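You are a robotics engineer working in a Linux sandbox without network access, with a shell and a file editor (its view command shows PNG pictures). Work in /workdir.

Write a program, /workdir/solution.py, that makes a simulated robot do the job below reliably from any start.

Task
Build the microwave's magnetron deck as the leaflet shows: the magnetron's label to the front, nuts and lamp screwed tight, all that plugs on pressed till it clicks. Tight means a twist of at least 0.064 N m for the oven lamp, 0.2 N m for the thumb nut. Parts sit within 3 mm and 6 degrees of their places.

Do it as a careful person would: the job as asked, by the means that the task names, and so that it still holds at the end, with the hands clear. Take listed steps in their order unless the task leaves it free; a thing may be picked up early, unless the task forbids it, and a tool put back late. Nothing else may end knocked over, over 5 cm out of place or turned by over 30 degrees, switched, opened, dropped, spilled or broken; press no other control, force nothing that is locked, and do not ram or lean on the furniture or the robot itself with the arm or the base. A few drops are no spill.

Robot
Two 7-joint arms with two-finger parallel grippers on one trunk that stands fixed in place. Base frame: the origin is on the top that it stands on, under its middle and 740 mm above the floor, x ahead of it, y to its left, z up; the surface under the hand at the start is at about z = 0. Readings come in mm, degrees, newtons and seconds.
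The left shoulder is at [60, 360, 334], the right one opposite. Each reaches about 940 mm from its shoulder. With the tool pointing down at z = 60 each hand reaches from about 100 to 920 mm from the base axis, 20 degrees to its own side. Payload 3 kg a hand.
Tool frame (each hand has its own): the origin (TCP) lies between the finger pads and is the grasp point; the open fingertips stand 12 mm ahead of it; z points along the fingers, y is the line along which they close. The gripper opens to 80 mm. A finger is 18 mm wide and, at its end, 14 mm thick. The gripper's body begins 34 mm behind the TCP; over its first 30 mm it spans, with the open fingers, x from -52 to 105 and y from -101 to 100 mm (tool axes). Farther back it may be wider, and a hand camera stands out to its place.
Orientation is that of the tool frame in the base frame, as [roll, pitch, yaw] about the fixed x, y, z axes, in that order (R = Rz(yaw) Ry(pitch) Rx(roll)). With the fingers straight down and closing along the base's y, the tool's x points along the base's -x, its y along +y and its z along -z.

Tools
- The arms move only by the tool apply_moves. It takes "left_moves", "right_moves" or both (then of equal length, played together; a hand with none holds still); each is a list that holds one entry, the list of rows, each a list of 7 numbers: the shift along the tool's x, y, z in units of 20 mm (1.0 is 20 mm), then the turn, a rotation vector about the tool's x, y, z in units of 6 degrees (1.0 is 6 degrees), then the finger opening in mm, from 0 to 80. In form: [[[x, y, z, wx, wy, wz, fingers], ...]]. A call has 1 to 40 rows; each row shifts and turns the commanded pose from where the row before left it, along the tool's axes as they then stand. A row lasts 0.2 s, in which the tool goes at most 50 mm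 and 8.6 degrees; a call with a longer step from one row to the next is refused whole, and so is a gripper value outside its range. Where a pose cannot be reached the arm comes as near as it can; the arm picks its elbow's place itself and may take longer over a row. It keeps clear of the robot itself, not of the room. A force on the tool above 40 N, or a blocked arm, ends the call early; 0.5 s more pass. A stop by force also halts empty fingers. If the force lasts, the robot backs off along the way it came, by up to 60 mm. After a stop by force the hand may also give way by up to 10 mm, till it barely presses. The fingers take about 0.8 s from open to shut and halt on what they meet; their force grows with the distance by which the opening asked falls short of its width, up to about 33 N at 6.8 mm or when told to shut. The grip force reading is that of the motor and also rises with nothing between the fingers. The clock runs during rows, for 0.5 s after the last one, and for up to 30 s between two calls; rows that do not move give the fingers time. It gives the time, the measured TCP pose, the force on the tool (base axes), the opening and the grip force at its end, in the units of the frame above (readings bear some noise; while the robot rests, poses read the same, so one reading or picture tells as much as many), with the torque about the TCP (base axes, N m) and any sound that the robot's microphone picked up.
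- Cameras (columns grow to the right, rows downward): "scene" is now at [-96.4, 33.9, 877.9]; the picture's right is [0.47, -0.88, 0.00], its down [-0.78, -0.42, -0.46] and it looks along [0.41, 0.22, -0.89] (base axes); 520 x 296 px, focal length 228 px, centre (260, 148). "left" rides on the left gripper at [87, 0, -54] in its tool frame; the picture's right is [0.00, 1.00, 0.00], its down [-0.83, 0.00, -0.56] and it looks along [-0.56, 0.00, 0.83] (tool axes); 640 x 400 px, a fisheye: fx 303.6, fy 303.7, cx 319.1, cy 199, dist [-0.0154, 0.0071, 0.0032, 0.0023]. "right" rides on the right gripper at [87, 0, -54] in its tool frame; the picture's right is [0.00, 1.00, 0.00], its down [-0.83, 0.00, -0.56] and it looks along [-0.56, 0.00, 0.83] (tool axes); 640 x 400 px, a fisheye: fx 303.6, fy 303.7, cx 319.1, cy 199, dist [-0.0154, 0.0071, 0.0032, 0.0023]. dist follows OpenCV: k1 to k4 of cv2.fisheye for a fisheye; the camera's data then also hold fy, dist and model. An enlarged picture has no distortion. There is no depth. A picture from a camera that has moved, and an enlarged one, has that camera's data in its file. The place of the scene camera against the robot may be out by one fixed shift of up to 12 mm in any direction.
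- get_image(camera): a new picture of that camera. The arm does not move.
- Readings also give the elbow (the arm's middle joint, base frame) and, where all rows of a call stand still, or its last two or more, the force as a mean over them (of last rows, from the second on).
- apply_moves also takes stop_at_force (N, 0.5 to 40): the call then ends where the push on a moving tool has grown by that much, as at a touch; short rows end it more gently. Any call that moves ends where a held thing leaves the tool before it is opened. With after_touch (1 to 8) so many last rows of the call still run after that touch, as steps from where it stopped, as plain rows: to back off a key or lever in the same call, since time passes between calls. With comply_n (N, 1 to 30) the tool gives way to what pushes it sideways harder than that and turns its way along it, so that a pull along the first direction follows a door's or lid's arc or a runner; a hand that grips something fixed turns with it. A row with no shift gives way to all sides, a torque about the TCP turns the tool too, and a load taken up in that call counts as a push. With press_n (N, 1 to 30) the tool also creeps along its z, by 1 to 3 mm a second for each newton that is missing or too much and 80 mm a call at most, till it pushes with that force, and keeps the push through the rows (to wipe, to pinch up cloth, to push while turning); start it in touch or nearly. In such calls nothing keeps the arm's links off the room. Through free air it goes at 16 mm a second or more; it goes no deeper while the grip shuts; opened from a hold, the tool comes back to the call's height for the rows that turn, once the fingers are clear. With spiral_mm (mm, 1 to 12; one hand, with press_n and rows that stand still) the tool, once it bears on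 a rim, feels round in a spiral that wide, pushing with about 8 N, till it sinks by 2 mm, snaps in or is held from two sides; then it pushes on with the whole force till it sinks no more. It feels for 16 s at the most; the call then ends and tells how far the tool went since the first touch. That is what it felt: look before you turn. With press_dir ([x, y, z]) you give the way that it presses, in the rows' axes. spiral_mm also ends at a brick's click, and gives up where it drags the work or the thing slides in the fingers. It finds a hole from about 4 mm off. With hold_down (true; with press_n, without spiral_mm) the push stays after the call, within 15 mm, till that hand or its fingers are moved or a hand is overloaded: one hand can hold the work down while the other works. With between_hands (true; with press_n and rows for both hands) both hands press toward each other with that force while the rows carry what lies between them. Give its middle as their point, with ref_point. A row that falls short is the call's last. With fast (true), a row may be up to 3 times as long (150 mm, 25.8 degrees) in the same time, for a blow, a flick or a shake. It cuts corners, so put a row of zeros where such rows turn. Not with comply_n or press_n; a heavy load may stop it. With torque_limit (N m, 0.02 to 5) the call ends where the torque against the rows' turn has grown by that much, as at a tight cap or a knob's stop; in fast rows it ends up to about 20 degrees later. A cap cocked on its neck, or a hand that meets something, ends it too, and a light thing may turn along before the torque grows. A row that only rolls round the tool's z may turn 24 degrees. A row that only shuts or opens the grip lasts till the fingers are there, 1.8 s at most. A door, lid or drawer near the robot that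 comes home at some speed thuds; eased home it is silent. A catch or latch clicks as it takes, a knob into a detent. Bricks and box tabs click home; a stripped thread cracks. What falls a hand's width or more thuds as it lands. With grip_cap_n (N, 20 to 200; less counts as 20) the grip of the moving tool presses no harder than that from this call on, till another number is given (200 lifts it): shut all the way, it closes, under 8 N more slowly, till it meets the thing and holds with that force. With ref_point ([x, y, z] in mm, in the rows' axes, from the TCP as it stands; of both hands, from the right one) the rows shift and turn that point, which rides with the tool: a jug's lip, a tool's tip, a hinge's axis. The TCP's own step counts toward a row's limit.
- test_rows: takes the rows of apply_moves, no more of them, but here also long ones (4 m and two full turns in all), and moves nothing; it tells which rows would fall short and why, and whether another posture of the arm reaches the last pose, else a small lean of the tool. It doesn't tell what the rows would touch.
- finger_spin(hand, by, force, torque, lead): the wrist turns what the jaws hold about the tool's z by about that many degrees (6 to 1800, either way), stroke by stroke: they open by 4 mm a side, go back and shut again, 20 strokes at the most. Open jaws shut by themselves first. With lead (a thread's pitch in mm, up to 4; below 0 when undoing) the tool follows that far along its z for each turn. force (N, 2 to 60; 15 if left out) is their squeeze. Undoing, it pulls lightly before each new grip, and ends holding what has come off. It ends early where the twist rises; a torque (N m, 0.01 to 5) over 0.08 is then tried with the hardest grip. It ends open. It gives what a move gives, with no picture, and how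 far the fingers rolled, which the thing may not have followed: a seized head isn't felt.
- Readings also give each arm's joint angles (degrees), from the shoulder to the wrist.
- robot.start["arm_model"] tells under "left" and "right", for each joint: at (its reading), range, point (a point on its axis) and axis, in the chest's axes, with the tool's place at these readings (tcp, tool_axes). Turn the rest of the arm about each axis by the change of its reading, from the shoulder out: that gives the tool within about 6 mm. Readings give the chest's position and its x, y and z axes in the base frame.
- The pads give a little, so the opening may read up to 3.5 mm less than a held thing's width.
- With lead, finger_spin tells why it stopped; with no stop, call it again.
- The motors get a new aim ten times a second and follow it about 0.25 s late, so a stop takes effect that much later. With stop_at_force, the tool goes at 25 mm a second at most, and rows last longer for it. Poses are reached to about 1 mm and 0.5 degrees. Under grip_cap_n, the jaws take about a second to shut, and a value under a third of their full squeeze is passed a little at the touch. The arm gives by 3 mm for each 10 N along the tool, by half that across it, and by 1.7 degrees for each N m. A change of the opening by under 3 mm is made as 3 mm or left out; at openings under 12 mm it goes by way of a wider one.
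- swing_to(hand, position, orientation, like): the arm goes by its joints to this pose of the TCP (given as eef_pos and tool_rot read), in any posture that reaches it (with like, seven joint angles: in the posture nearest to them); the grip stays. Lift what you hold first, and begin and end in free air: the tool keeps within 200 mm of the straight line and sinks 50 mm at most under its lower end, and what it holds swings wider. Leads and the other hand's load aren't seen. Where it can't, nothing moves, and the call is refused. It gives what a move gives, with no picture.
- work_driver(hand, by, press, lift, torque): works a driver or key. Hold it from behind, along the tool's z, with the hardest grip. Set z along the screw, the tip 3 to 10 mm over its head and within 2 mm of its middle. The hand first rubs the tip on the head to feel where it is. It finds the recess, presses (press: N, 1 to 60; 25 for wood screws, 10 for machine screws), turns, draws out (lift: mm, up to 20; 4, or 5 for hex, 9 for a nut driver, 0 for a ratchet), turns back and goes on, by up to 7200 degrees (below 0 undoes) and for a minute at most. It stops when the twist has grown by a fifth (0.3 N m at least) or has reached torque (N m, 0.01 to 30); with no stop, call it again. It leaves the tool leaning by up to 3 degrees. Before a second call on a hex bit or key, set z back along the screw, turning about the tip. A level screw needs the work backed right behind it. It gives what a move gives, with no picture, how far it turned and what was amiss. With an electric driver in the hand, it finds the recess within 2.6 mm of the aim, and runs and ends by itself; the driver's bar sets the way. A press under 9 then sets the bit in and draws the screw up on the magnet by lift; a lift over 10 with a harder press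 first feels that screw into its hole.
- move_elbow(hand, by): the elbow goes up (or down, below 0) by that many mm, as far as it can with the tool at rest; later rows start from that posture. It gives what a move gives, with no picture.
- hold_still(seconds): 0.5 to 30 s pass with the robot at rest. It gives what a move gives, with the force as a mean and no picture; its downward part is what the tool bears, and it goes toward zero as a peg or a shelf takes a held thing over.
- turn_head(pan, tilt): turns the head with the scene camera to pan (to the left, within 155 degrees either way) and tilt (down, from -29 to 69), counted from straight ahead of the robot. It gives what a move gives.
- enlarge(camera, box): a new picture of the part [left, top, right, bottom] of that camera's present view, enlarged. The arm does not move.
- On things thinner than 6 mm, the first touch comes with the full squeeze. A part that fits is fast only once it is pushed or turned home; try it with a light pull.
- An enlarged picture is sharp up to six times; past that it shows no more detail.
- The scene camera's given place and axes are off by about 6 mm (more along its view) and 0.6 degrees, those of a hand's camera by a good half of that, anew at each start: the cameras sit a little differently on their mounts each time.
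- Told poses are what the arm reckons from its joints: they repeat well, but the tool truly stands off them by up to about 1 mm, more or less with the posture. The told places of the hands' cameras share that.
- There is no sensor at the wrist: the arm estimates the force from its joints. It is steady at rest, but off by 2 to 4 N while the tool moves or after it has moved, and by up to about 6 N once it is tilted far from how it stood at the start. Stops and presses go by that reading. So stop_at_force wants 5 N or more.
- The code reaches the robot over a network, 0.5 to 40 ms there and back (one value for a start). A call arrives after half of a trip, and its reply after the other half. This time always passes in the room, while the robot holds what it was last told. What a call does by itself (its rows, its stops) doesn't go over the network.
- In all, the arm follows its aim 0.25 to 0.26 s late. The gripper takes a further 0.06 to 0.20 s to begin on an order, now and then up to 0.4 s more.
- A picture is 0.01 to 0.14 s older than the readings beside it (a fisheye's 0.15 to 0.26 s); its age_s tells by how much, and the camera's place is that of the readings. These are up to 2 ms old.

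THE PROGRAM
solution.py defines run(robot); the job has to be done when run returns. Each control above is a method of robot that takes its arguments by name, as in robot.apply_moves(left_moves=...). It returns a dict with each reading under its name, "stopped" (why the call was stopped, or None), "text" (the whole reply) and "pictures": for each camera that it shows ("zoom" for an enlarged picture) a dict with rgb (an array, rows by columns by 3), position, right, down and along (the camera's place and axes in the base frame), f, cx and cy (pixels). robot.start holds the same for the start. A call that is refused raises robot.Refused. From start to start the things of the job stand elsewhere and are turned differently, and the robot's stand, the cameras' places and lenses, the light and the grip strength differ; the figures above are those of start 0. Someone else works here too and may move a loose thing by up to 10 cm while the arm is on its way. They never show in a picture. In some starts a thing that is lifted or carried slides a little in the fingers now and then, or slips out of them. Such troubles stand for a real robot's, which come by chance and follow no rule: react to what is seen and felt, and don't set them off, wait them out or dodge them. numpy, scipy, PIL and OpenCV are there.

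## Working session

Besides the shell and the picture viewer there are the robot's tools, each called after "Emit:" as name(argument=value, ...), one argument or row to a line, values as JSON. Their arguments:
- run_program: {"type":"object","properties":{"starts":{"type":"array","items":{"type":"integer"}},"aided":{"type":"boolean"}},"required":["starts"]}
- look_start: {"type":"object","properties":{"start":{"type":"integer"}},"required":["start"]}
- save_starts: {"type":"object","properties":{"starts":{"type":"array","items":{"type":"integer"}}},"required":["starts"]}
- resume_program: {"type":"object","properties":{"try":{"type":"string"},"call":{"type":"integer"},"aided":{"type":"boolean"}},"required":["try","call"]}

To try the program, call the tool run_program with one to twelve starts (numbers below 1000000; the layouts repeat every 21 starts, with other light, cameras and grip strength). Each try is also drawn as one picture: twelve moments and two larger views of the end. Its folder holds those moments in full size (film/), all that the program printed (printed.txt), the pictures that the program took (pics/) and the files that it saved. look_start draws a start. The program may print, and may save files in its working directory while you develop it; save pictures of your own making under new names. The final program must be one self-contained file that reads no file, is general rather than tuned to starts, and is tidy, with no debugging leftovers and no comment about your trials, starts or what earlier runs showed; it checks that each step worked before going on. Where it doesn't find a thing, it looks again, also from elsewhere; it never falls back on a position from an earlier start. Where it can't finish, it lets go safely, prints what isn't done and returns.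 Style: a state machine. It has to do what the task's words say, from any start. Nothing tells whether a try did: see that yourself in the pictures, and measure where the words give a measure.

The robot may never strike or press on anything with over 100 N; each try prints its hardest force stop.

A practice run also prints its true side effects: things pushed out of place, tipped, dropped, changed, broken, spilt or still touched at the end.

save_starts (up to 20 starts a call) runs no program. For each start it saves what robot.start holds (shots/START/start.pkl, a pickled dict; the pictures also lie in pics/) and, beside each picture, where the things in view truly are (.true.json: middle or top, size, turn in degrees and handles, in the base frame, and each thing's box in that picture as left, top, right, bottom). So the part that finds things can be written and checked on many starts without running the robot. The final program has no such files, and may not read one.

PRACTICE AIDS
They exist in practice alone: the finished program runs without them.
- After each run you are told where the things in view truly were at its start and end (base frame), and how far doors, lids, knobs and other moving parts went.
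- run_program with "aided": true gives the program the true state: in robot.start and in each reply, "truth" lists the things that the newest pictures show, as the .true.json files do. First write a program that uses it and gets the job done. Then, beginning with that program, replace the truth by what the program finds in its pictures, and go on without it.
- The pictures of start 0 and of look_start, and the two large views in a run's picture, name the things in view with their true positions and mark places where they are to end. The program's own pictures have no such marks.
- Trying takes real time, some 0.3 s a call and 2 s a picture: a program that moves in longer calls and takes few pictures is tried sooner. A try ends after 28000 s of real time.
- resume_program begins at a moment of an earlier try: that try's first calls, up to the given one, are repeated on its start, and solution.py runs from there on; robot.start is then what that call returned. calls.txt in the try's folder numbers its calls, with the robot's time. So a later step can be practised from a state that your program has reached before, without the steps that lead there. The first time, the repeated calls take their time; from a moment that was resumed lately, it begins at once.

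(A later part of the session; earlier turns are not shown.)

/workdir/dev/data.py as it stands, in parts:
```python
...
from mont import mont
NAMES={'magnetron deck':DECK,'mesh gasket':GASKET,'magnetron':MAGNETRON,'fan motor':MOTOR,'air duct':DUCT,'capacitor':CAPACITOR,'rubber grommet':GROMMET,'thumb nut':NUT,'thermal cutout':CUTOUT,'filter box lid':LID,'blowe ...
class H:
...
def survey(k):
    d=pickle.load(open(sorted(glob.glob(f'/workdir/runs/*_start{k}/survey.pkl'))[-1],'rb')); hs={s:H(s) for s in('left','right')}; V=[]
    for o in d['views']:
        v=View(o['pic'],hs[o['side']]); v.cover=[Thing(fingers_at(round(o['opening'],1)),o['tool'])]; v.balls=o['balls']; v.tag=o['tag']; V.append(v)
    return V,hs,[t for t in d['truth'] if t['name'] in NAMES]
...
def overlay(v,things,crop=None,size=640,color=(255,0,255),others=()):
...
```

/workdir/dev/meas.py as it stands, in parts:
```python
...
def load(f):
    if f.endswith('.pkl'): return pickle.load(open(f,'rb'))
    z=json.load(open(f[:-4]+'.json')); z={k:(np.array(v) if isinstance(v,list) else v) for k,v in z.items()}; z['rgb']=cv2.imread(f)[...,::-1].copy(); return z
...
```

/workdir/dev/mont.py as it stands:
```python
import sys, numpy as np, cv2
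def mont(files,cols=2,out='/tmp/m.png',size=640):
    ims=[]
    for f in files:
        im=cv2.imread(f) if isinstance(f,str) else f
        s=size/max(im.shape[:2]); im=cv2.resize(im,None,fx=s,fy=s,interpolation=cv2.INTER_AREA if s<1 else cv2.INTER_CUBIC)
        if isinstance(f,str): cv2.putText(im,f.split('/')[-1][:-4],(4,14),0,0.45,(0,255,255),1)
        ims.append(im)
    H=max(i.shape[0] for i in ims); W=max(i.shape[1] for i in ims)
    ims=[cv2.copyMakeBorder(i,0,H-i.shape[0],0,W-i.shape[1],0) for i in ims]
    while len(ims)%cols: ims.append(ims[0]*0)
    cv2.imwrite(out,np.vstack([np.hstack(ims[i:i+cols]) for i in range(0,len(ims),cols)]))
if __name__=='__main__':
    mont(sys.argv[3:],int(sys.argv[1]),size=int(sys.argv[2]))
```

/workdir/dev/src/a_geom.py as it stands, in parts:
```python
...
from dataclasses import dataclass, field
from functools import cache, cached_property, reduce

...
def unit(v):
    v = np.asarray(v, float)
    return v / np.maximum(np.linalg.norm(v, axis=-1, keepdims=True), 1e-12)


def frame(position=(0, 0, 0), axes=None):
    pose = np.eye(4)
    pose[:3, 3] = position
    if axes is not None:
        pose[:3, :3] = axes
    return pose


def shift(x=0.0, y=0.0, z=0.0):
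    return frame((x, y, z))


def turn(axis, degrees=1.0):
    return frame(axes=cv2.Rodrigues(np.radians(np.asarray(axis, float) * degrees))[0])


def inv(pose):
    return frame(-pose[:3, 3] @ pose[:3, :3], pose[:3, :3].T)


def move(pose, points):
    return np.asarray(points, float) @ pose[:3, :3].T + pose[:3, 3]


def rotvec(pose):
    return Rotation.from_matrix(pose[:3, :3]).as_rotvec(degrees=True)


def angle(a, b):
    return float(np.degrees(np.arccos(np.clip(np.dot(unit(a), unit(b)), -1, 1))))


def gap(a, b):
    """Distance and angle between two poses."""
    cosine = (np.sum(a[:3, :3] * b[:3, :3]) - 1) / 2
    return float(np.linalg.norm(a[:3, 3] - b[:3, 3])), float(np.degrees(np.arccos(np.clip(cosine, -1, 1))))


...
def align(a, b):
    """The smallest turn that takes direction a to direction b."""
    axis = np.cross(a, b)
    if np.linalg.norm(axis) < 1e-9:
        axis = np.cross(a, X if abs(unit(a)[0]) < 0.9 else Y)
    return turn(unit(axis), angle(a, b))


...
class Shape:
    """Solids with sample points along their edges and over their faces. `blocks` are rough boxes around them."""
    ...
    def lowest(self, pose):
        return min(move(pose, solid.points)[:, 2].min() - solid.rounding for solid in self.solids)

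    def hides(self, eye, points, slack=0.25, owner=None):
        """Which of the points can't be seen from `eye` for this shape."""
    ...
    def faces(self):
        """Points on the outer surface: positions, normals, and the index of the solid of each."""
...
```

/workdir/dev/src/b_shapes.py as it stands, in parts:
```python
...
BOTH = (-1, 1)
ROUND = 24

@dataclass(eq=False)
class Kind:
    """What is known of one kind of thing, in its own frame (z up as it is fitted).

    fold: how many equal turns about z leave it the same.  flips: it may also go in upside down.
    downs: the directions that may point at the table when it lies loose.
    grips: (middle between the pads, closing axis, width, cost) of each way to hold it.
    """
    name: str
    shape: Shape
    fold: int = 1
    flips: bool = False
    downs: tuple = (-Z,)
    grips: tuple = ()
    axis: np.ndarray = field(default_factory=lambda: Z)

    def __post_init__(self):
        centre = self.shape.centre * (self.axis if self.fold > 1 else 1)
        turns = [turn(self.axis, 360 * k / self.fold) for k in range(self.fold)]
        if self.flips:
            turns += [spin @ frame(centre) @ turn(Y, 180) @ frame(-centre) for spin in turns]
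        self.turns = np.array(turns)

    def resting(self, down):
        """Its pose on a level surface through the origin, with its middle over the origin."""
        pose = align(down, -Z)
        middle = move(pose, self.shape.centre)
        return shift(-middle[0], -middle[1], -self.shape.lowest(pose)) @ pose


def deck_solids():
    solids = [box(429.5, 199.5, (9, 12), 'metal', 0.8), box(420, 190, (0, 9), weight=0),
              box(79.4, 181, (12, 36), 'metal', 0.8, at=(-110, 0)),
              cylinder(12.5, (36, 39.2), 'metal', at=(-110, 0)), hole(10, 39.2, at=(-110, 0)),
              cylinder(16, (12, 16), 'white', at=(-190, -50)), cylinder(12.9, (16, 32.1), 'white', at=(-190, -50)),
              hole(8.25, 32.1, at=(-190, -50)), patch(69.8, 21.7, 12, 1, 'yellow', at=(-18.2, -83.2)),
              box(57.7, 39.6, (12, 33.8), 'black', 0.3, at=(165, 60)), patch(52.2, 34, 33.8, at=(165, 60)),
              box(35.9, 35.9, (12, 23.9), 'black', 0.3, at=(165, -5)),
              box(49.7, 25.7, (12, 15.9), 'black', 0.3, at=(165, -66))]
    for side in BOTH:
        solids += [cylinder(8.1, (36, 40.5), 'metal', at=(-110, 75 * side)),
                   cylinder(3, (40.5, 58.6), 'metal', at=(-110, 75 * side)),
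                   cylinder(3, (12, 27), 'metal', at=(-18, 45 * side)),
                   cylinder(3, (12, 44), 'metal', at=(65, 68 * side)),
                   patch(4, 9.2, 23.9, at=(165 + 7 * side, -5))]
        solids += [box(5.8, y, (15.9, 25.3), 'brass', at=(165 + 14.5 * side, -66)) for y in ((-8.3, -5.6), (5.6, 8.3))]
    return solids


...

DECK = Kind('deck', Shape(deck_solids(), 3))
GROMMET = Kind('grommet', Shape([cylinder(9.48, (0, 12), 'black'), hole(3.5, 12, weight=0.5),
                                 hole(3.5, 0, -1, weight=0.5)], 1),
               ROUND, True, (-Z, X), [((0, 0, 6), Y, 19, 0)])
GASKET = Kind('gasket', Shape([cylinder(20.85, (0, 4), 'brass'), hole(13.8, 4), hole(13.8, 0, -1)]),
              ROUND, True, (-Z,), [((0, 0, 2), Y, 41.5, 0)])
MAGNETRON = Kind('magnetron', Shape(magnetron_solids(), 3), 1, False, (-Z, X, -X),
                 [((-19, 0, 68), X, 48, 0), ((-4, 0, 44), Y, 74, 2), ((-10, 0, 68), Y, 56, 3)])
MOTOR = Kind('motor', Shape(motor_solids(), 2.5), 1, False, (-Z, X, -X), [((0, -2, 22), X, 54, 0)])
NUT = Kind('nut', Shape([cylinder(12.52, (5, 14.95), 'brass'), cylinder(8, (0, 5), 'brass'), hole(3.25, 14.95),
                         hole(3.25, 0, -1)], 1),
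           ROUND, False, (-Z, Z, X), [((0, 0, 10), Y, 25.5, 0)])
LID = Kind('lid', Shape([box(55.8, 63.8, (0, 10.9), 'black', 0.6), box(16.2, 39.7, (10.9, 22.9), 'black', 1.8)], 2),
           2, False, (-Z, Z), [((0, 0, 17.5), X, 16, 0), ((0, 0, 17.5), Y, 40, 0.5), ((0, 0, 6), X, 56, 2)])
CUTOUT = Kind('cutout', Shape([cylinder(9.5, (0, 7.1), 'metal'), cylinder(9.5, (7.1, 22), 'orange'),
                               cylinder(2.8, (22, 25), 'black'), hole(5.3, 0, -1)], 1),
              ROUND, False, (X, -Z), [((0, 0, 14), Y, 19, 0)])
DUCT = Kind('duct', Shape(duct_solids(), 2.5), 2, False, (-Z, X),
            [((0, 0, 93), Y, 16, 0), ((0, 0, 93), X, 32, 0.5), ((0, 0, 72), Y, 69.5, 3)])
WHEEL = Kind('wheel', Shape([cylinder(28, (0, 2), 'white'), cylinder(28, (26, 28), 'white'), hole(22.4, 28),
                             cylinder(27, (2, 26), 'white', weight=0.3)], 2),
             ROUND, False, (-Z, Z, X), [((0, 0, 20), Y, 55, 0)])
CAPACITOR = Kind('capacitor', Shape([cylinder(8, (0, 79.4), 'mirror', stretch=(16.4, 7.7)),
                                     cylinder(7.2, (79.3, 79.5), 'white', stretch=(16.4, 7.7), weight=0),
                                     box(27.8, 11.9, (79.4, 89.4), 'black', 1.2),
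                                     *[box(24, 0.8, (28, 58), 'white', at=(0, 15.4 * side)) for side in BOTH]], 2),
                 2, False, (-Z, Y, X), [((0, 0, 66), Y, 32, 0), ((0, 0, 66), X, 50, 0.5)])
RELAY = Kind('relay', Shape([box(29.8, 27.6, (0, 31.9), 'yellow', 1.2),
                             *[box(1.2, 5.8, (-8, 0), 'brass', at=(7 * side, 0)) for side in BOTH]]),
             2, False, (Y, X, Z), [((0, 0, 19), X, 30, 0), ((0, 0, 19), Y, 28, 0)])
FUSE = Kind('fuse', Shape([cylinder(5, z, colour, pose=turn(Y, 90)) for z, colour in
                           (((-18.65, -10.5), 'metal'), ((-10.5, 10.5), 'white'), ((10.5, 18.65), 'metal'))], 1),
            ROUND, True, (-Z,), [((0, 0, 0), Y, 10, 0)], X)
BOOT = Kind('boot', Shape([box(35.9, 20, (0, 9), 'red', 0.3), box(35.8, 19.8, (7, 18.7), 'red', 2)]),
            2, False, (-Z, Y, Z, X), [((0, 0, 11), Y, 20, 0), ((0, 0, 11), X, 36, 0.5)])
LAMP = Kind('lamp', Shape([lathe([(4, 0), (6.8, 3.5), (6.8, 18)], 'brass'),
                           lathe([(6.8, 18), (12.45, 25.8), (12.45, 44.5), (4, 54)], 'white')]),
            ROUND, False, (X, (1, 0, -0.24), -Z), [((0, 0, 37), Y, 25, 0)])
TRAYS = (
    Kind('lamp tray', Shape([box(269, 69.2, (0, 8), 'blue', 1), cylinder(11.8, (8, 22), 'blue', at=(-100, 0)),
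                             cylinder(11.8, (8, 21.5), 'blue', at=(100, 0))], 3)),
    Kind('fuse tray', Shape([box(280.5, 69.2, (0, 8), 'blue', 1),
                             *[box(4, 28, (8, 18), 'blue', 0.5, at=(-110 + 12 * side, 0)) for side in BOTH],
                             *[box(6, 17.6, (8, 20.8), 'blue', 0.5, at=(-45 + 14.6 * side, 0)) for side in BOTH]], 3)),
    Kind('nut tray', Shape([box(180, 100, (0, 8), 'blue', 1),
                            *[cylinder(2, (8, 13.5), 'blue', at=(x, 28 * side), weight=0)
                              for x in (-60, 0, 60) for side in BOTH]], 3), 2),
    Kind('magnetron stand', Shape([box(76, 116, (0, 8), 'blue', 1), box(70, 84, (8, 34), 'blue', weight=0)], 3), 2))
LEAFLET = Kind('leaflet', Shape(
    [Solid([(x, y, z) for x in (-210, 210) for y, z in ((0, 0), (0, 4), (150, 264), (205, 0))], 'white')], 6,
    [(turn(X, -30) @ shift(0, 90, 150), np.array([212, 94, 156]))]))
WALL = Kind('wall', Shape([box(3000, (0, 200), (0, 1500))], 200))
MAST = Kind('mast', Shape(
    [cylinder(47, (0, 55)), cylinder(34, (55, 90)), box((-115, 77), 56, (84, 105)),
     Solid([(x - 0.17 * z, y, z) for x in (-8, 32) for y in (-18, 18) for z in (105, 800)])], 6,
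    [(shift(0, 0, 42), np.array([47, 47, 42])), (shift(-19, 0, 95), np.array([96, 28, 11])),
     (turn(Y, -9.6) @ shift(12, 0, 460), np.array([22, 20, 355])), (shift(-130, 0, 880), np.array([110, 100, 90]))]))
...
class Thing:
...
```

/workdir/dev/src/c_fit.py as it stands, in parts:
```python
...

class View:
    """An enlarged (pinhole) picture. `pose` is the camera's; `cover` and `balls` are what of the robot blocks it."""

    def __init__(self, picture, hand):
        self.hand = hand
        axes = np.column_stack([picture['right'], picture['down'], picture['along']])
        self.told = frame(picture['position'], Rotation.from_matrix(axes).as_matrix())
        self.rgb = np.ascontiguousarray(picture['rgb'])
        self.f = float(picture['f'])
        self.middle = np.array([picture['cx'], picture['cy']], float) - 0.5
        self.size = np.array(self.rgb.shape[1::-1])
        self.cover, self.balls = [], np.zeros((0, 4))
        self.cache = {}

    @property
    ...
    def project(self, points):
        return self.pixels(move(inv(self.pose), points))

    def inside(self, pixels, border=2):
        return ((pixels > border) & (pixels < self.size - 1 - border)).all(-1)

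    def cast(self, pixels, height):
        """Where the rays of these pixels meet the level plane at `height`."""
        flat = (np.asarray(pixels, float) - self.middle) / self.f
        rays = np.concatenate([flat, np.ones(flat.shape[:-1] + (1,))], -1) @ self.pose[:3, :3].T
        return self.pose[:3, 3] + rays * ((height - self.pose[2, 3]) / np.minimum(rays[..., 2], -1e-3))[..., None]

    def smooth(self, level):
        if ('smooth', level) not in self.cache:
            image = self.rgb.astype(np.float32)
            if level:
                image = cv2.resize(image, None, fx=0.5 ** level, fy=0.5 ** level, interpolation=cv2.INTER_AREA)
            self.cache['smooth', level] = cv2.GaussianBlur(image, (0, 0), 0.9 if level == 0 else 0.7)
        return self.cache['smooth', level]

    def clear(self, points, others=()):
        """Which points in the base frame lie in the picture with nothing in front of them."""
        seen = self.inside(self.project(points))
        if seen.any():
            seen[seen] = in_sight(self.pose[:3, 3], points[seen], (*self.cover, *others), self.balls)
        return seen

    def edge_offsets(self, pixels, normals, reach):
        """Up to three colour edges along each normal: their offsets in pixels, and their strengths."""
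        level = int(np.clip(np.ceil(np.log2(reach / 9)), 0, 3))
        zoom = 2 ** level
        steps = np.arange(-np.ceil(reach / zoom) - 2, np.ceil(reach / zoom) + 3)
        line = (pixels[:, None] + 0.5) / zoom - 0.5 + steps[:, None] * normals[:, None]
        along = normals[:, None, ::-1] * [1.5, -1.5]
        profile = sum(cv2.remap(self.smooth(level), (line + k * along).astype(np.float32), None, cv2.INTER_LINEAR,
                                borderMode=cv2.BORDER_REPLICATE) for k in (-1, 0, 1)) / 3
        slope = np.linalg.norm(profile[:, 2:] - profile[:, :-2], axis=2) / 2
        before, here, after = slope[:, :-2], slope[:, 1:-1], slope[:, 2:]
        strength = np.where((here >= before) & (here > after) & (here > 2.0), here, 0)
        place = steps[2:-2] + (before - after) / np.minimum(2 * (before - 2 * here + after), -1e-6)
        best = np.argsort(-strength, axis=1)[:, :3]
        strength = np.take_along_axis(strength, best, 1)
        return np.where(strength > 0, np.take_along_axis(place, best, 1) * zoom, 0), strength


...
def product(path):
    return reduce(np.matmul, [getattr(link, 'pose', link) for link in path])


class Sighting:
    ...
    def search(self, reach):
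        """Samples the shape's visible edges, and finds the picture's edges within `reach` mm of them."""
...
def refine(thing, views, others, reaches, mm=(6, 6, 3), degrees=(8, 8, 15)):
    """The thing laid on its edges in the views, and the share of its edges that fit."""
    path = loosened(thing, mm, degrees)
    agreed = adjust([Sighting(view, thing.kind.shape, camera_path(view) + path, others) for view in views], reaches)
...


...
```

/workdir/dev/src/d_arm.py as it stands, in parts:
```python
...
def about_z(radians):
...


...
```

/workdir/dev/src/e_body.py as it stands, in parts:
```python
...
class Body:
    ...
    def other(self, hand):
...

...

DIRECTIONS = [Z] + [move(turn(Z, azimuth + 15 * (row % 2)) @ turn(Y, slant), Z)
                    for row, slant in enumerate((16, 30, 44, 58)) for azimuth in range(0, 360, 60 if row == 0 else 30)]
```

```bash
cd /workdir/dev; cat > src/c_search.py <<'E'
# ---------------------------------------------------------------------------
# Finding things by colour and shape
# ---------------------------------------------------------------------------

COLOURS = ('black', 'iron', 'metal', 'white', 'brass', 'orange', 'red', 'teal', 'blue', 'mat')
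ALIKE = {'black': ('black', 'iron'), 'white': ('white', 'metal')}


def ramp(values, zero, one):
    return np.clip((values - zero) / (one - zero), 0, 1)


def mat_colour(rgb):
    """The colour of the green mat in a picture, or None if little of it shows."""
    pixels = rgb[::6, ::6].reshape(-1, 3) + 4.0
    red, blue = np.log(pixels[:, [0, 2]] / pixels[:, 1:2]).T
    green = (-0.5 < red) & (red < -0.1) & (-0.4 < blue) & (blue < -0.02) & (pixels[:, 1] > 60)
    return np.median(pixels[green], axis=0) if green.mean() > 0.15 else None


@lru_cache(maxsize=20)
def colour_maps(view):
    """For each colour, how well each pixel shows it (0 to 255), judged against the mat."""
    logs = np.log((cv2.GaussianBlur(view.rgb, (0, 0), 0.8) + np.float32(4)) / view.hand.mat.astype(np.float32))
    red, blue, light = logs[..., 0] - logs[..., 1], logs[..., 2] - logs[..., 1], logs.max(-1)
    grey = ramp(red, 0.06, 0.14) * ramp(red, 0.42, 0.32) * ramp(blue, -0.15, -0.05) * ramp(blue, 0.32, 0.22)
    plain = ramp(red, -0.3, -0.15) * ramp(red, 0.5, 0.35) * ramp(blue, -0.35, -0.2) * ramp(blue, 0.42, 0.28)
    maps = (np.maximum(grey * ramp(light, -0.15, -0.45), plain * ramp(light, -0.9, -1.3)),
            grey * ramp(light, -1.1, -0.7), grey * ramp(light, -0.6, -0.2), grey * ramp(light, -0.35, 0.1),
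            ramp(blue, -0.15, -0.35) * ramp(red, 0.72, 0.6), ramp(red, 0.5, 0.65) * ramp(blue, -0.15, -0.3),
            ramp(red, 0.7, 0.95) * ramp(blue, -0.35, -0.2), ramp(red, -0.15, -0.3) * ramp(blue, 0.33, 0.22),
            ramp(blue, 0.28, 0.42), ramp(np.hypot(red, blue), 0.14, 0.07))
    return (np.array(maps) * 255).astype(np.uint8)


def fill(mask, view, points):
    local = move(inv(view.pose), points)
    if local[:, 2].max() > 10:
        pixels = np.clip(view.pixels(local[local[:, 2] > 10]), -5000, 5000)
        cv2.fillConvexPoly(mask, cv2.convexHull(pixels.round().astype(np.int32)), 1)


@lru_cache(maxsize=20)
def robot_mask(view):
    mask = np.zeros(view.rgb.shape[:2], np.uint8)
    for thing in view.cover:
        for solid in thing.kind.shape.solids:
            fill(mask, view, move(thing.pose, solid.corners))
    for *centre, radius in view.balls:
        fill(mask, view, centre + radius * np.vstack([DIRECTIONS[-24:], -np.array(DIRECTIONS[-24:]), X, -X, Y, -Y])
             @ align(unit(centre - view.pose[:3, 3]), Z)[:3, :3] * 1.12)
    return mask


def taken(view, known, key):
    """The pixels that can't show a new thing of the key colour: the robot, and what is known to be there."""
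    mask = robot_mask(view).copy()
    for thing in known:
        for solid in thing.kind.shape.solids:
            if not thing.kind.flat or solid.colour in ALIKE.get(key, (key,)):
                fill(mask, view, move(thing.pose, solid.corners + np.sign(solid.corners - solid.centre) * solid.rounding))
    return cv2.dilate(mask, np.ones((3, 3), np.uint8))


@cache
def template(kind, rest):
    """Points of a resting thing as seen from above, and a ring around it: places, colours and weights."""
    shape, pose = kind.shape, kind.resting(kind.downs[rest])
    points, normals, solids = (part[:2500] for part in shape.faces)
    shown = np.zeros(len(points))
    for direction in np.array(DIRECTIONS[:19:2]) @ pose[:3, :3]:
        shown += np.maximum(normals @ direction, 0) * ~shape.hides(direction * 2000, points, slack=0.02, owner=solids)
    named = np.array([solid.colour or '' for solid in shape.solids])[solids]
    rows = []
    for index, colour in enumerate(COLOURS):
        own = np.flatnonzero((named == colour) & (shown > 0.5))
        if len(own):
            area = shown[own].sum()
            own = own[:60]
            rows.append(np.column_stack([move(pose, points[own]), np.full(len(own), index),
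                                         shown[own] / shown[own].sum() * area ** 0.5]))
    rows = np.vstack(rows)
    rows[:, 4] *= 0.75 / rows[:, 4].sum()
    corners = move(pose, shape.corners)
    height = corners[:, 2].max()
    hull = corners[ConvexHull(corners[:, :2]).vertices, :2]
    hull = np.vstack([hull, hull[:1]])
    way = np.r_[0, np.cumsum(np.linalg.norm(np.diff(hull, axis=0), axis=1))]
    ring = np.column_stack([np.interp(np.linspace(0, way[-1], 40, endpoint=False), way, side) for side in hull.T])
    outward = unit(np.roll(ring, -1, 0) - np.roll(ring, 1, 0))[:, ::-1] * [1, -1]
    ring = np.column_stack([ring + outward * (4 + 0.15 * min(height, 60)), np.tile([min(height, 60) / 2, len(COLOURS), 0.25 / 40], (40, 1))])
    rows = np.vstack([rows, ring])
    return rows[:, :3], rows[:, 3].astype(int), rows[:, 4]


class Evidence:
    """What one picture has to say about a thing of one kind, leaving out what is known already."""

    def __init__(self, view, kind, known):
        self.view, self.kind = view, kind
        self.maps = colour_maps(view)
        self.free = 1 - taken(view, known, kind.key)
        self.free[[0, -1]] = self.free[:, [0, -1]] = 0

    def seeds(self):
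        """Middles of the patches of the kind's key colour that are of a likely size."""
        patches = ((self.maps[COLOURS.index(self.kind.key)] > 128) & self.free).astype(np.uint8)
        _, _, sizes, middles = cv2.connectedComponentsWithStats(cv2.morphologyEx(patches, cv2.MORPH_OPEN, np.ones((2, 2))))
        places = self.view.cast(middles[1:], self.kind.shape.centre[2])
        areas = sizes[1:, cv2.CC_STAT_AREA] * (np.linalg.norm(places - self.view.pose[:3, 3], axis=1) / self.view.f) ** 2
        return middles[1:][areas > self.kind.key_area]

    def read(self, local, colours):
        """How well points in the camera's frame show their colours, and whether they are in sight."""
        pixels = np.clip(self.view.pixels(local) + 0.5, 0, self.view.size - 1).astype(np.int32)
        flat = pixels[..., 1] * self.view.size[0] + pixels[..., 0]
        around = colours == len(COLOURS)
        match = self.maps.ravel()[flat + np.where(around, COLOURS.index(self.kind.key), colours) * self.free.size]
        return np.where(around, 255 - match, match) / np.float32(255), self.free.ravel()[flat]

    def scores(self, rest, yaws, places):
        """Summed match, and summed weight in sight, of the resting thing for each yaw at each place."""
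        points, colours, weights = template(self.kind, rest)
        back = inv(self.view.pose)
        turned = (points @ about_z(np.radians(yaws)).swapaxes(1, 2) @ back[:3, :3].T).astype(np.float32)
        match, free = self.read(turned[:, None] + move(back, places).astype(np.float32)[:, None], colours)
        return (match * free) @ weights, free @ weights


def pooled(evidence, rest, yaws, places):
    match, weight = np.sum([e.scores(rest, yaws, places) for e in evidence], axis=0)
    return match / (weight + 0.2)


def grid(count, step):
    steps = np.arange(-count, count + 1) * step
    return np.array(list(itertools.product(steps, steps, [0.0])))


def guesses(kind, evidence, allowed, yaws=None):
    """Resting poses that fit the colours: (score, thing), best first."""
    radius, found, tried = kind.shape.radius, [], []
    for first in evidence:
        eye = first.view.pose[:3, 3]
        for seed, rest in itertools.product(first.seeds(), range(len(kind.downs))):
            points, colours, weights = template(kind, rest)
            keyed = colours == COLOURS.index(kind.key)
            if not keyed.any():
                continue
            mark = np.average(points[keyed], axis=0, weights=weights[keyed])
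            spot = first.view.cast(seed, mark[2] + 4)
            if not allowed(spot) or any(r == rest and np.linalg.norm(spot - p) < radius / 5 for r, p in tried):
                continue
            tried.append((rest, spot))
            period = kind.period(kind.downs[rest])
            turns = np.arange(0, period, 12.0) if yaws is None else yaws
            places = spot - Z * mark[2] + grid(6, (radius / 2 + np.linalg.norm(mark[:2])) / 6)
            table = pooled([first], rest, turns, places)
            best = table.max(1)
            peaks = np.flatnonzero((best >= np.roll(best, 1)) & (best >= np.roll(best, -1)) & (best > max(0.4, 0.8 * best.max())))
            for peak in peaks[np.argsort(-best[peaks])][:4]:
                place, yaw = places[table[peak].argmax()], turns[peak]
                seeing = [e for e in evidence if e.view.inside(e.view.project(place))] or [first]
                ray = (place + Z * mark[2] - eye) / (place[2] + mark[2] - eye[2])
                trials = place + np.arange(-4, 37, 4)[:, None] * ray
                place = trials[(pooled(seeing, rest, [yaw], trials)[0] - trials[:, 2] / 2000).argmax()]
                for step in (radius / 14, radius / 40):
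                    near, trials = yaw + np.arange(-1, 2) * 70 * step / radius, place + grid(2, step)
                    fine = pooled(seeing, rest, near, trials)
                    row, column = np.unravel_index(fine.argmax(), fine.shape)
                    yaw, place = near[row], trials[column]
                found.append((fine.max(), Thing(kind, frame(place) @ turn(Z, yaw) @ kind.resting(kind.downs[rest]))))
    return sorted(found, key=lambda entry: -entry[0])


def colour_fit(thing, evidence):
    """How well the thing's visible faces show their colours."""
    shape = thing.kind.shape
    points, normals, solids = (part[:500] for part in shape.faces)
    colours = np.array([COLOURS.index(s.colour) if s.colour in COLOURS else -1 for s in shape.solids])[solids]
    total = weight = 0.0
    for each in evidence:
        relative = inv(each.view.pose) @ thing.pose
        eye = inv(relative)[:3, 3]
        facing = np.maximum((unit(eye - points) * normals).sum(1), 0) * (colours >= 0)
        facing *= ~shape.hides(eye, points, slack=0.02, owner=solids)
        match, free = each.read(move(relative, points), np.maximum(colours, 0))
        total, weight = total + facing @ (match * free), weight + facing @ free
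    return total / max(weight, 1e-9)


def best_views(thing, views, others, count=3):
    points = move(thing.pose, thing.kind.shape.outline)
    worth = [view.clear(points, others).mean() * view.f / np.linalg.norm(thing.middle - view.pose[:3, 3]) for view in views]
    return [views[k] for k in np.argsort(worth)[::-1][:count] if worth[k] > 0.2 * max(worth)]


def overlap(a, b):
    points = move(inv(a.pose) @ b.pose, b.kind.shape.faces[0][:200])
    return (a.kind.shape.distance(points, 5) < 1).mean() > 0.15


def detect(kind, views, known, allowed, count=1, yaws=None, tries=6):
    """Up to `count` things of this kind that the views show, besides the known things: (quality, thing) each."""
    evidence = [Evidence(view, kind, known) for view in views]
    fitted, starts = [], []
    ranked = guesses(kind, evidence, allowed, yaws)
    for score, guess in ranked:
        if len(starts) >= tries + 2 * count or score < 0.7 * ranked[0][0]:
            break
        if any(kind.same(guess.pose, other.pose, kind.shape.radius / 4, 20) for other in starts):
            continue
        starts.append(guess)
        seeing = best_views(guess, views, known)
        reach = np.clip(kind.shape.radius / 6, 3.5, 9)
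        thing, agreed = refine(guess, seeing, known, (reach, reach * 0.7, 2.5, 2, 1.5), *kind.slack)
        fitted.append((agreed * colour_fit(thing, [e for e in evidence if e.view in seeing]) ** 0.5, thing))
    chosen = []
    for quality, thing in sorted(fitted, key=lambda entry: -entry[0]):
        if len(chosen) < count and not any(overlap(other, thing) for other in known + [t for _, t in chosen] if other.kind.grips or other.kind is kind):
            chosen.append((quality, thing))
    return chosen


E
python3 - <<'E'
import re
s=open('/workdir/dev/src/a_geom.py').read()
s=s.replace("import cache, cached_property, reduce","import cache, cached_property, lru_cache, reduce")
open('/workdir/dev/src/a_geom.py','w').write(s)
s=open('/workdir/dev/src/b_shapes.py').read()
s=s.replace("'yellow'","'brass'")
a=s.index("@dataclass(eq=False)\nclass Kind"); b=s.index("def deck_solids")
s=s[:a]+'''@dataclass(eq=False)
class Kind:
    """What is known of one kind of thing, in its own frame (z up as it is fitted).

    key: the colour by which it is spotted.  key_area: the smallest patch of that colour worth a look, in square mm.
    fold: how many equal turns about `axis` leave it the same.  flips: it may also go in upside down.
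    downs: the directions that may point at the table when it lies loose.
    grips: (middle between the pads, closing axis, width, cost) of each way to hold it.
    flat: it stands level on the table, and other things may lie on it.
    """
    name: str
    shape: Shape
    key: str = None
    key_area: float = 0.0
    fold: int = 1
    flips: bool = False
    downs: tuple = (-Z,)
    grips: tuple = ()
    axis: np.ndarray = field(default_factory=lambda: Z)
    flat: bool = False

    def __post_init__(self):
        turns = [turn(self.axis, 360 * k / self.fold) for k in range(self.fold)]
        if self.flips:
            turns += [spin @ frame(self.shape.centre) @ turn(Y, 180) @ frame(-self.shape.centre) for spin in turns]
        self.turns = np.array(turns)
        self.slack = ((8, 8, 0.1), (0.05, 0.05, 5)) if self.grips == () else (6, (10, 10, 12))

    def resting(self, down):
        """Its pose on a level surface through the origin, with its middle over the origin."""
        pose = align(down, -Z)
        middle = move(pose, self.shape.centre)
        return shift(-middle[0], -middle[1], -self.shape.lowest(pose)) @ pose

    def period(self, down):
        """The turn about the vertical after which it rests the same."""
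        return 360 / sum(angle(spin[:3, :3] @ down, down) < 1 for spin in self.turns)

    def nearest(self, pose, to):
        """Of the poses in which it looks the same as in `pose`, the one turned least from `to`."""
        alike = pose @ self.turns
        pose = alike[np.argmax((alike[:, :3, :3] * to[:3, :3]).sum((1, 2)))]
        if self.fold == ROUND:
            pose = pose @ turn(self.axis, rotvec(inv(pose) @ to) @ self.axis)
        return pose

    def misfit(self, a, b):
        """How far its middle, and by how many degrees it, differs between two poses."""
        centre = frame(self.shape.centre)
        return gap(self.nearest(a, b) @ centre, b @ centre)

    def same(self, a, b, mm, degrees):
        distance, turned = self.misfit(a, b)
        return distance < mm and turned < degrees


'''+s[b:]
for n,key,area in(('GROMMET','black',90),('GASKET','brass',150),('MAGNETRON','orange',100),('MOTOR','orange',100),('NUT','brass',120),('LID','black',900),('CUTOUT','orange',60),('DUCT','teal',700),('WHEEL','white',300),('CAPACITOR','black',90),('RELAY','brass',300),('FUSE','white',80),('BOOT','red',150),('LAMP','white',150)):
    i=s.index(f"\n{n} = Kind("); m=re.compile(r"\b(ROUND|[12]), (True|False),").search(s,i); s=s[:m.start()]+f"'{key}', {area}, "+s[m.start():]
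s=s.replace("Shape(deck_solids(), 3))","Shape(deck_solids(), 3), 'brass', 600, flat=True)")
s=s.replace("at=(100, 0))], 3)),","at=(100, 0))], 3), 'blue', 1500, flat=True),").replace("for side in BOTH]], 3)),","for side in BOTH]], 3),\n         'blue', 1500, flat=True),").replace("for side in BOTH]], 3), 2),","for side in BOTH]], 3), 'blue', 1500, 2, flat=True),").replace("weight=0)], 3), 2))","weight=0)], 3),\n         'blue', 200, 2, flat=True))")
s=s.replace("np.array([212, 94, 156]))]))","np.array([212, 94, 156]))]), 'white', 20000)")
open('/workdir/dev/src/b_shapes.py','w').write(s)
s=open('/workdir/dev/src/e_body.py').read()
a=s.index("DIRECTIONS = ["); D=s[a:]; s=s[:a]; open('/workdir/dev/src/e_body.py','w').write(s)
s=open('/workdir/dev/src/c_search.py').read(); s=s.replace("ALIKE = {'black': ('black', 'iron'), 'white': ('white', 'metal')}\n\n\n","ALIKE = {'black': ('black', 'iron'), 'white': ('white', 'metal')}\n"+D); open('/workdir/dev/src/c_search.py','w').write(s)
s=open('/workdir/dev/src/c_fit.py').read()
a=s.index("    def smooth(self"); b=s.index("    def clear(")
s=s[:a]+s[b:]; s=s.replace("        self.cache = {}\n","").replace("self.smooth(level)","smoothed(self, level)")
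s=s.replace("class View:",'''@lru_cache(maxsize=24)
def smoothed(view, level):
    image = view.rgb.astype(np.float32)
    if level:
        image = cv2.resize(image, None, fx=0.5 ** level, fy=0.5 ** level, interpolation=cv2.INTER_AREA)
    return cv2.GaussianBlur(image, (0, 0), 0.7 if level else 0.9)


class View:''')
open('/workdir/dev/src/c_fit.py','w').write(s)
E
cat > tdet.py <<'E'
from data import *
import sys
C=pickle.load(open('/workdir/dev/calib.pkl','rb'))
def run(k,show=False):
    V,hs,T=survey(k); t0=time.time()
    for s,h in hs.items(): h.mat=np.median([c for v in V if v.hand is h for c in [mat_colour(v.rgb)] if c is not None],0)
    S=[v for v in V if v.tag=='survey']; known=[Thing(MAST,np.eye(4))]; log=[]
    q,deck=detect(DECK,S,known,lambda p:100<p[0]<480 and abs(p[1])<600,tries=1)[0]; log.append('deck %.2f %.1f'%(q,gap(deck.pose,C[k][1])[0]))
    for s in hs: hs[s].correction=C[k][0][s]
    robot_mask.cache_clear()
    deck=Thing(DECK,C[k][1]); known.append(deck)
    V=[v for v in V if v.tag!='fingers']
    ev=[Evidence(v,LEAFLET,known) for v in S]; pl=np.array([620,deck.pose[1,3],0])+grid(14,10)
    sc=pooled(ev,0,[-90],pl)[0]; g=Thing(LEAFLET,frame(pl[sc.argmax()])@turn(Z,-90)@LEAFLET.resting(-Z))
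    lf,a=refine(g,best_views(g,V,known),known,(15,10,6,3),*LEAFLET.slack); known.append(lf); log.append('leaflet %.2f %.2f %s %s'%(sc.max(),a,g.pose[:2,3].round(),lf.pose[:2,3].round(1)))
    def allowed(p):
        x,y,_=move(inv(lf.pose),p); return abs(x)<750 and y<205 and p[0]>-110
    out=[]; yaws=np.arange(-126,-53,12.)
    for kind,n in((MAGNETRON,1),(MOTOR,1),(DUCT,1),(LID,1),(WHEEL,1),(CAPACITOR,1),(RELAY,1),(GASKET,1),(BOOT,1),(LAMP,1),(CUTOUT,1),(FUSE,1),(NUT,4),(GROMMET,2),(TRAYS[2],1),(TRAYS[1],1),(TRAYS[0],1),(TRAYS[3],1)):
        t=time.time(); r=detect(kind,V,known,allowed,n,yaws if kind in TRAYS[:2] else None); s=kind.name[:9]
        for q,th in r:
            known.append(th); tr=[x for x in T if NAMES[x['name']] is kind]
            e=min([(np.linalg.norm(th.middle-x['centre']),x['tilt']) for x in tr],default=(-1,0)); tilt=angle(th.pose[:3,2],Z)
            if kind.flips: tilt=min(tilt,180-tilt)
            bad=e[0]>2.5 or (tr and kind is not FUSE and abs(tilt-e[1])>5)
            s+=' %.2f'%q+(' !!(%.1f t%d/%d)'%(e[0],tilt,e[1]) if bad else '?' if e[0]<0 and kind.grips else '')
        log.append(s+(' MISSING' if len(r)<n else '')+(' [%.1fs]'%(time.time()-t) if time.time()-t>2 else ''))
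    print(k,'%.0fs'%(time.time()-t0),'; '.join(log),flush=True)
    pickle.dump([(t.kind.name,t.pose) for t in known],open(f'/workdir/dev/world{k}.pkl','wb'))
    if show: mont([overlay(best_views(t,V,[o for o in known if o is not t])[0],[t],t,300,others=known) for t in known[1:]],6,size=300)
if __name__=='__main__':
    for k in sys.argv[1:]: run(int(k),len(sys.argv)==2)
E
python3 tdet.py 3
```

```text
3 48s deck 0.40 1.3; leaflet 0.75 0.34 [518. 254.] [515.8 250.5]; magnetron 0.06 !!(377.1 t88/0) [6.4s]; motor 0.57 [6.7s]; duct 0.33; lid 0.53; wheel 0.53 [3.9s]; capacitor 0.06 !!(387.1 t96/0) [7.7s]; relay 0.56 [2.9s]; gasket 0.58; boot 0.62; lamp 0.56? [7.2s]; cutout 0.51; fuse 0.64; nut 0.30 !!(2.8 t171/0) 0.28 !!(3.0 t174/0) MISSING; grommet 0.60 0.59 [2.1s]; nut tray 0.45; fuse tray 0.55; lamp tray 0.41; magnetron 0.05
```

```bash
cd /workdir; wc -l src/*.py dev/*.py; cat src/a_geom.py
```

```text
  241 dev/a_geom_old.py
  135 dev/c_fit_old.py
   22 dev/data.py
  105 dev/ex.py
   15 dev/fake.py
   15 dev/fit_deck.py
    8 dev/fit_fing.py
   32 dev/fit_parts.py
   58 dev/kin.py
    4 dev/lib.py
   27 dev/meas.py
   80 dev/models.py
   14 dev/mont.py
    6 dev/mup.py
   65 dev/pfit.py
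   32 dev/tdet.py
  859 totalwc: 'src/*.py': No such file or directory
cat: src/a_geom.py: No such file or directory
```

```bash
cd /workdir; cat src/b_shapes.py
```

```text
cat: src/b_shapes.py: No such file or directory
```

```bash
cd /workdir; cat src/c_fit.py src/c_search.py
```

```text
cat: src/c_fit.py: No such file or directory
cat: src/c_search.py: No such file or directory
```

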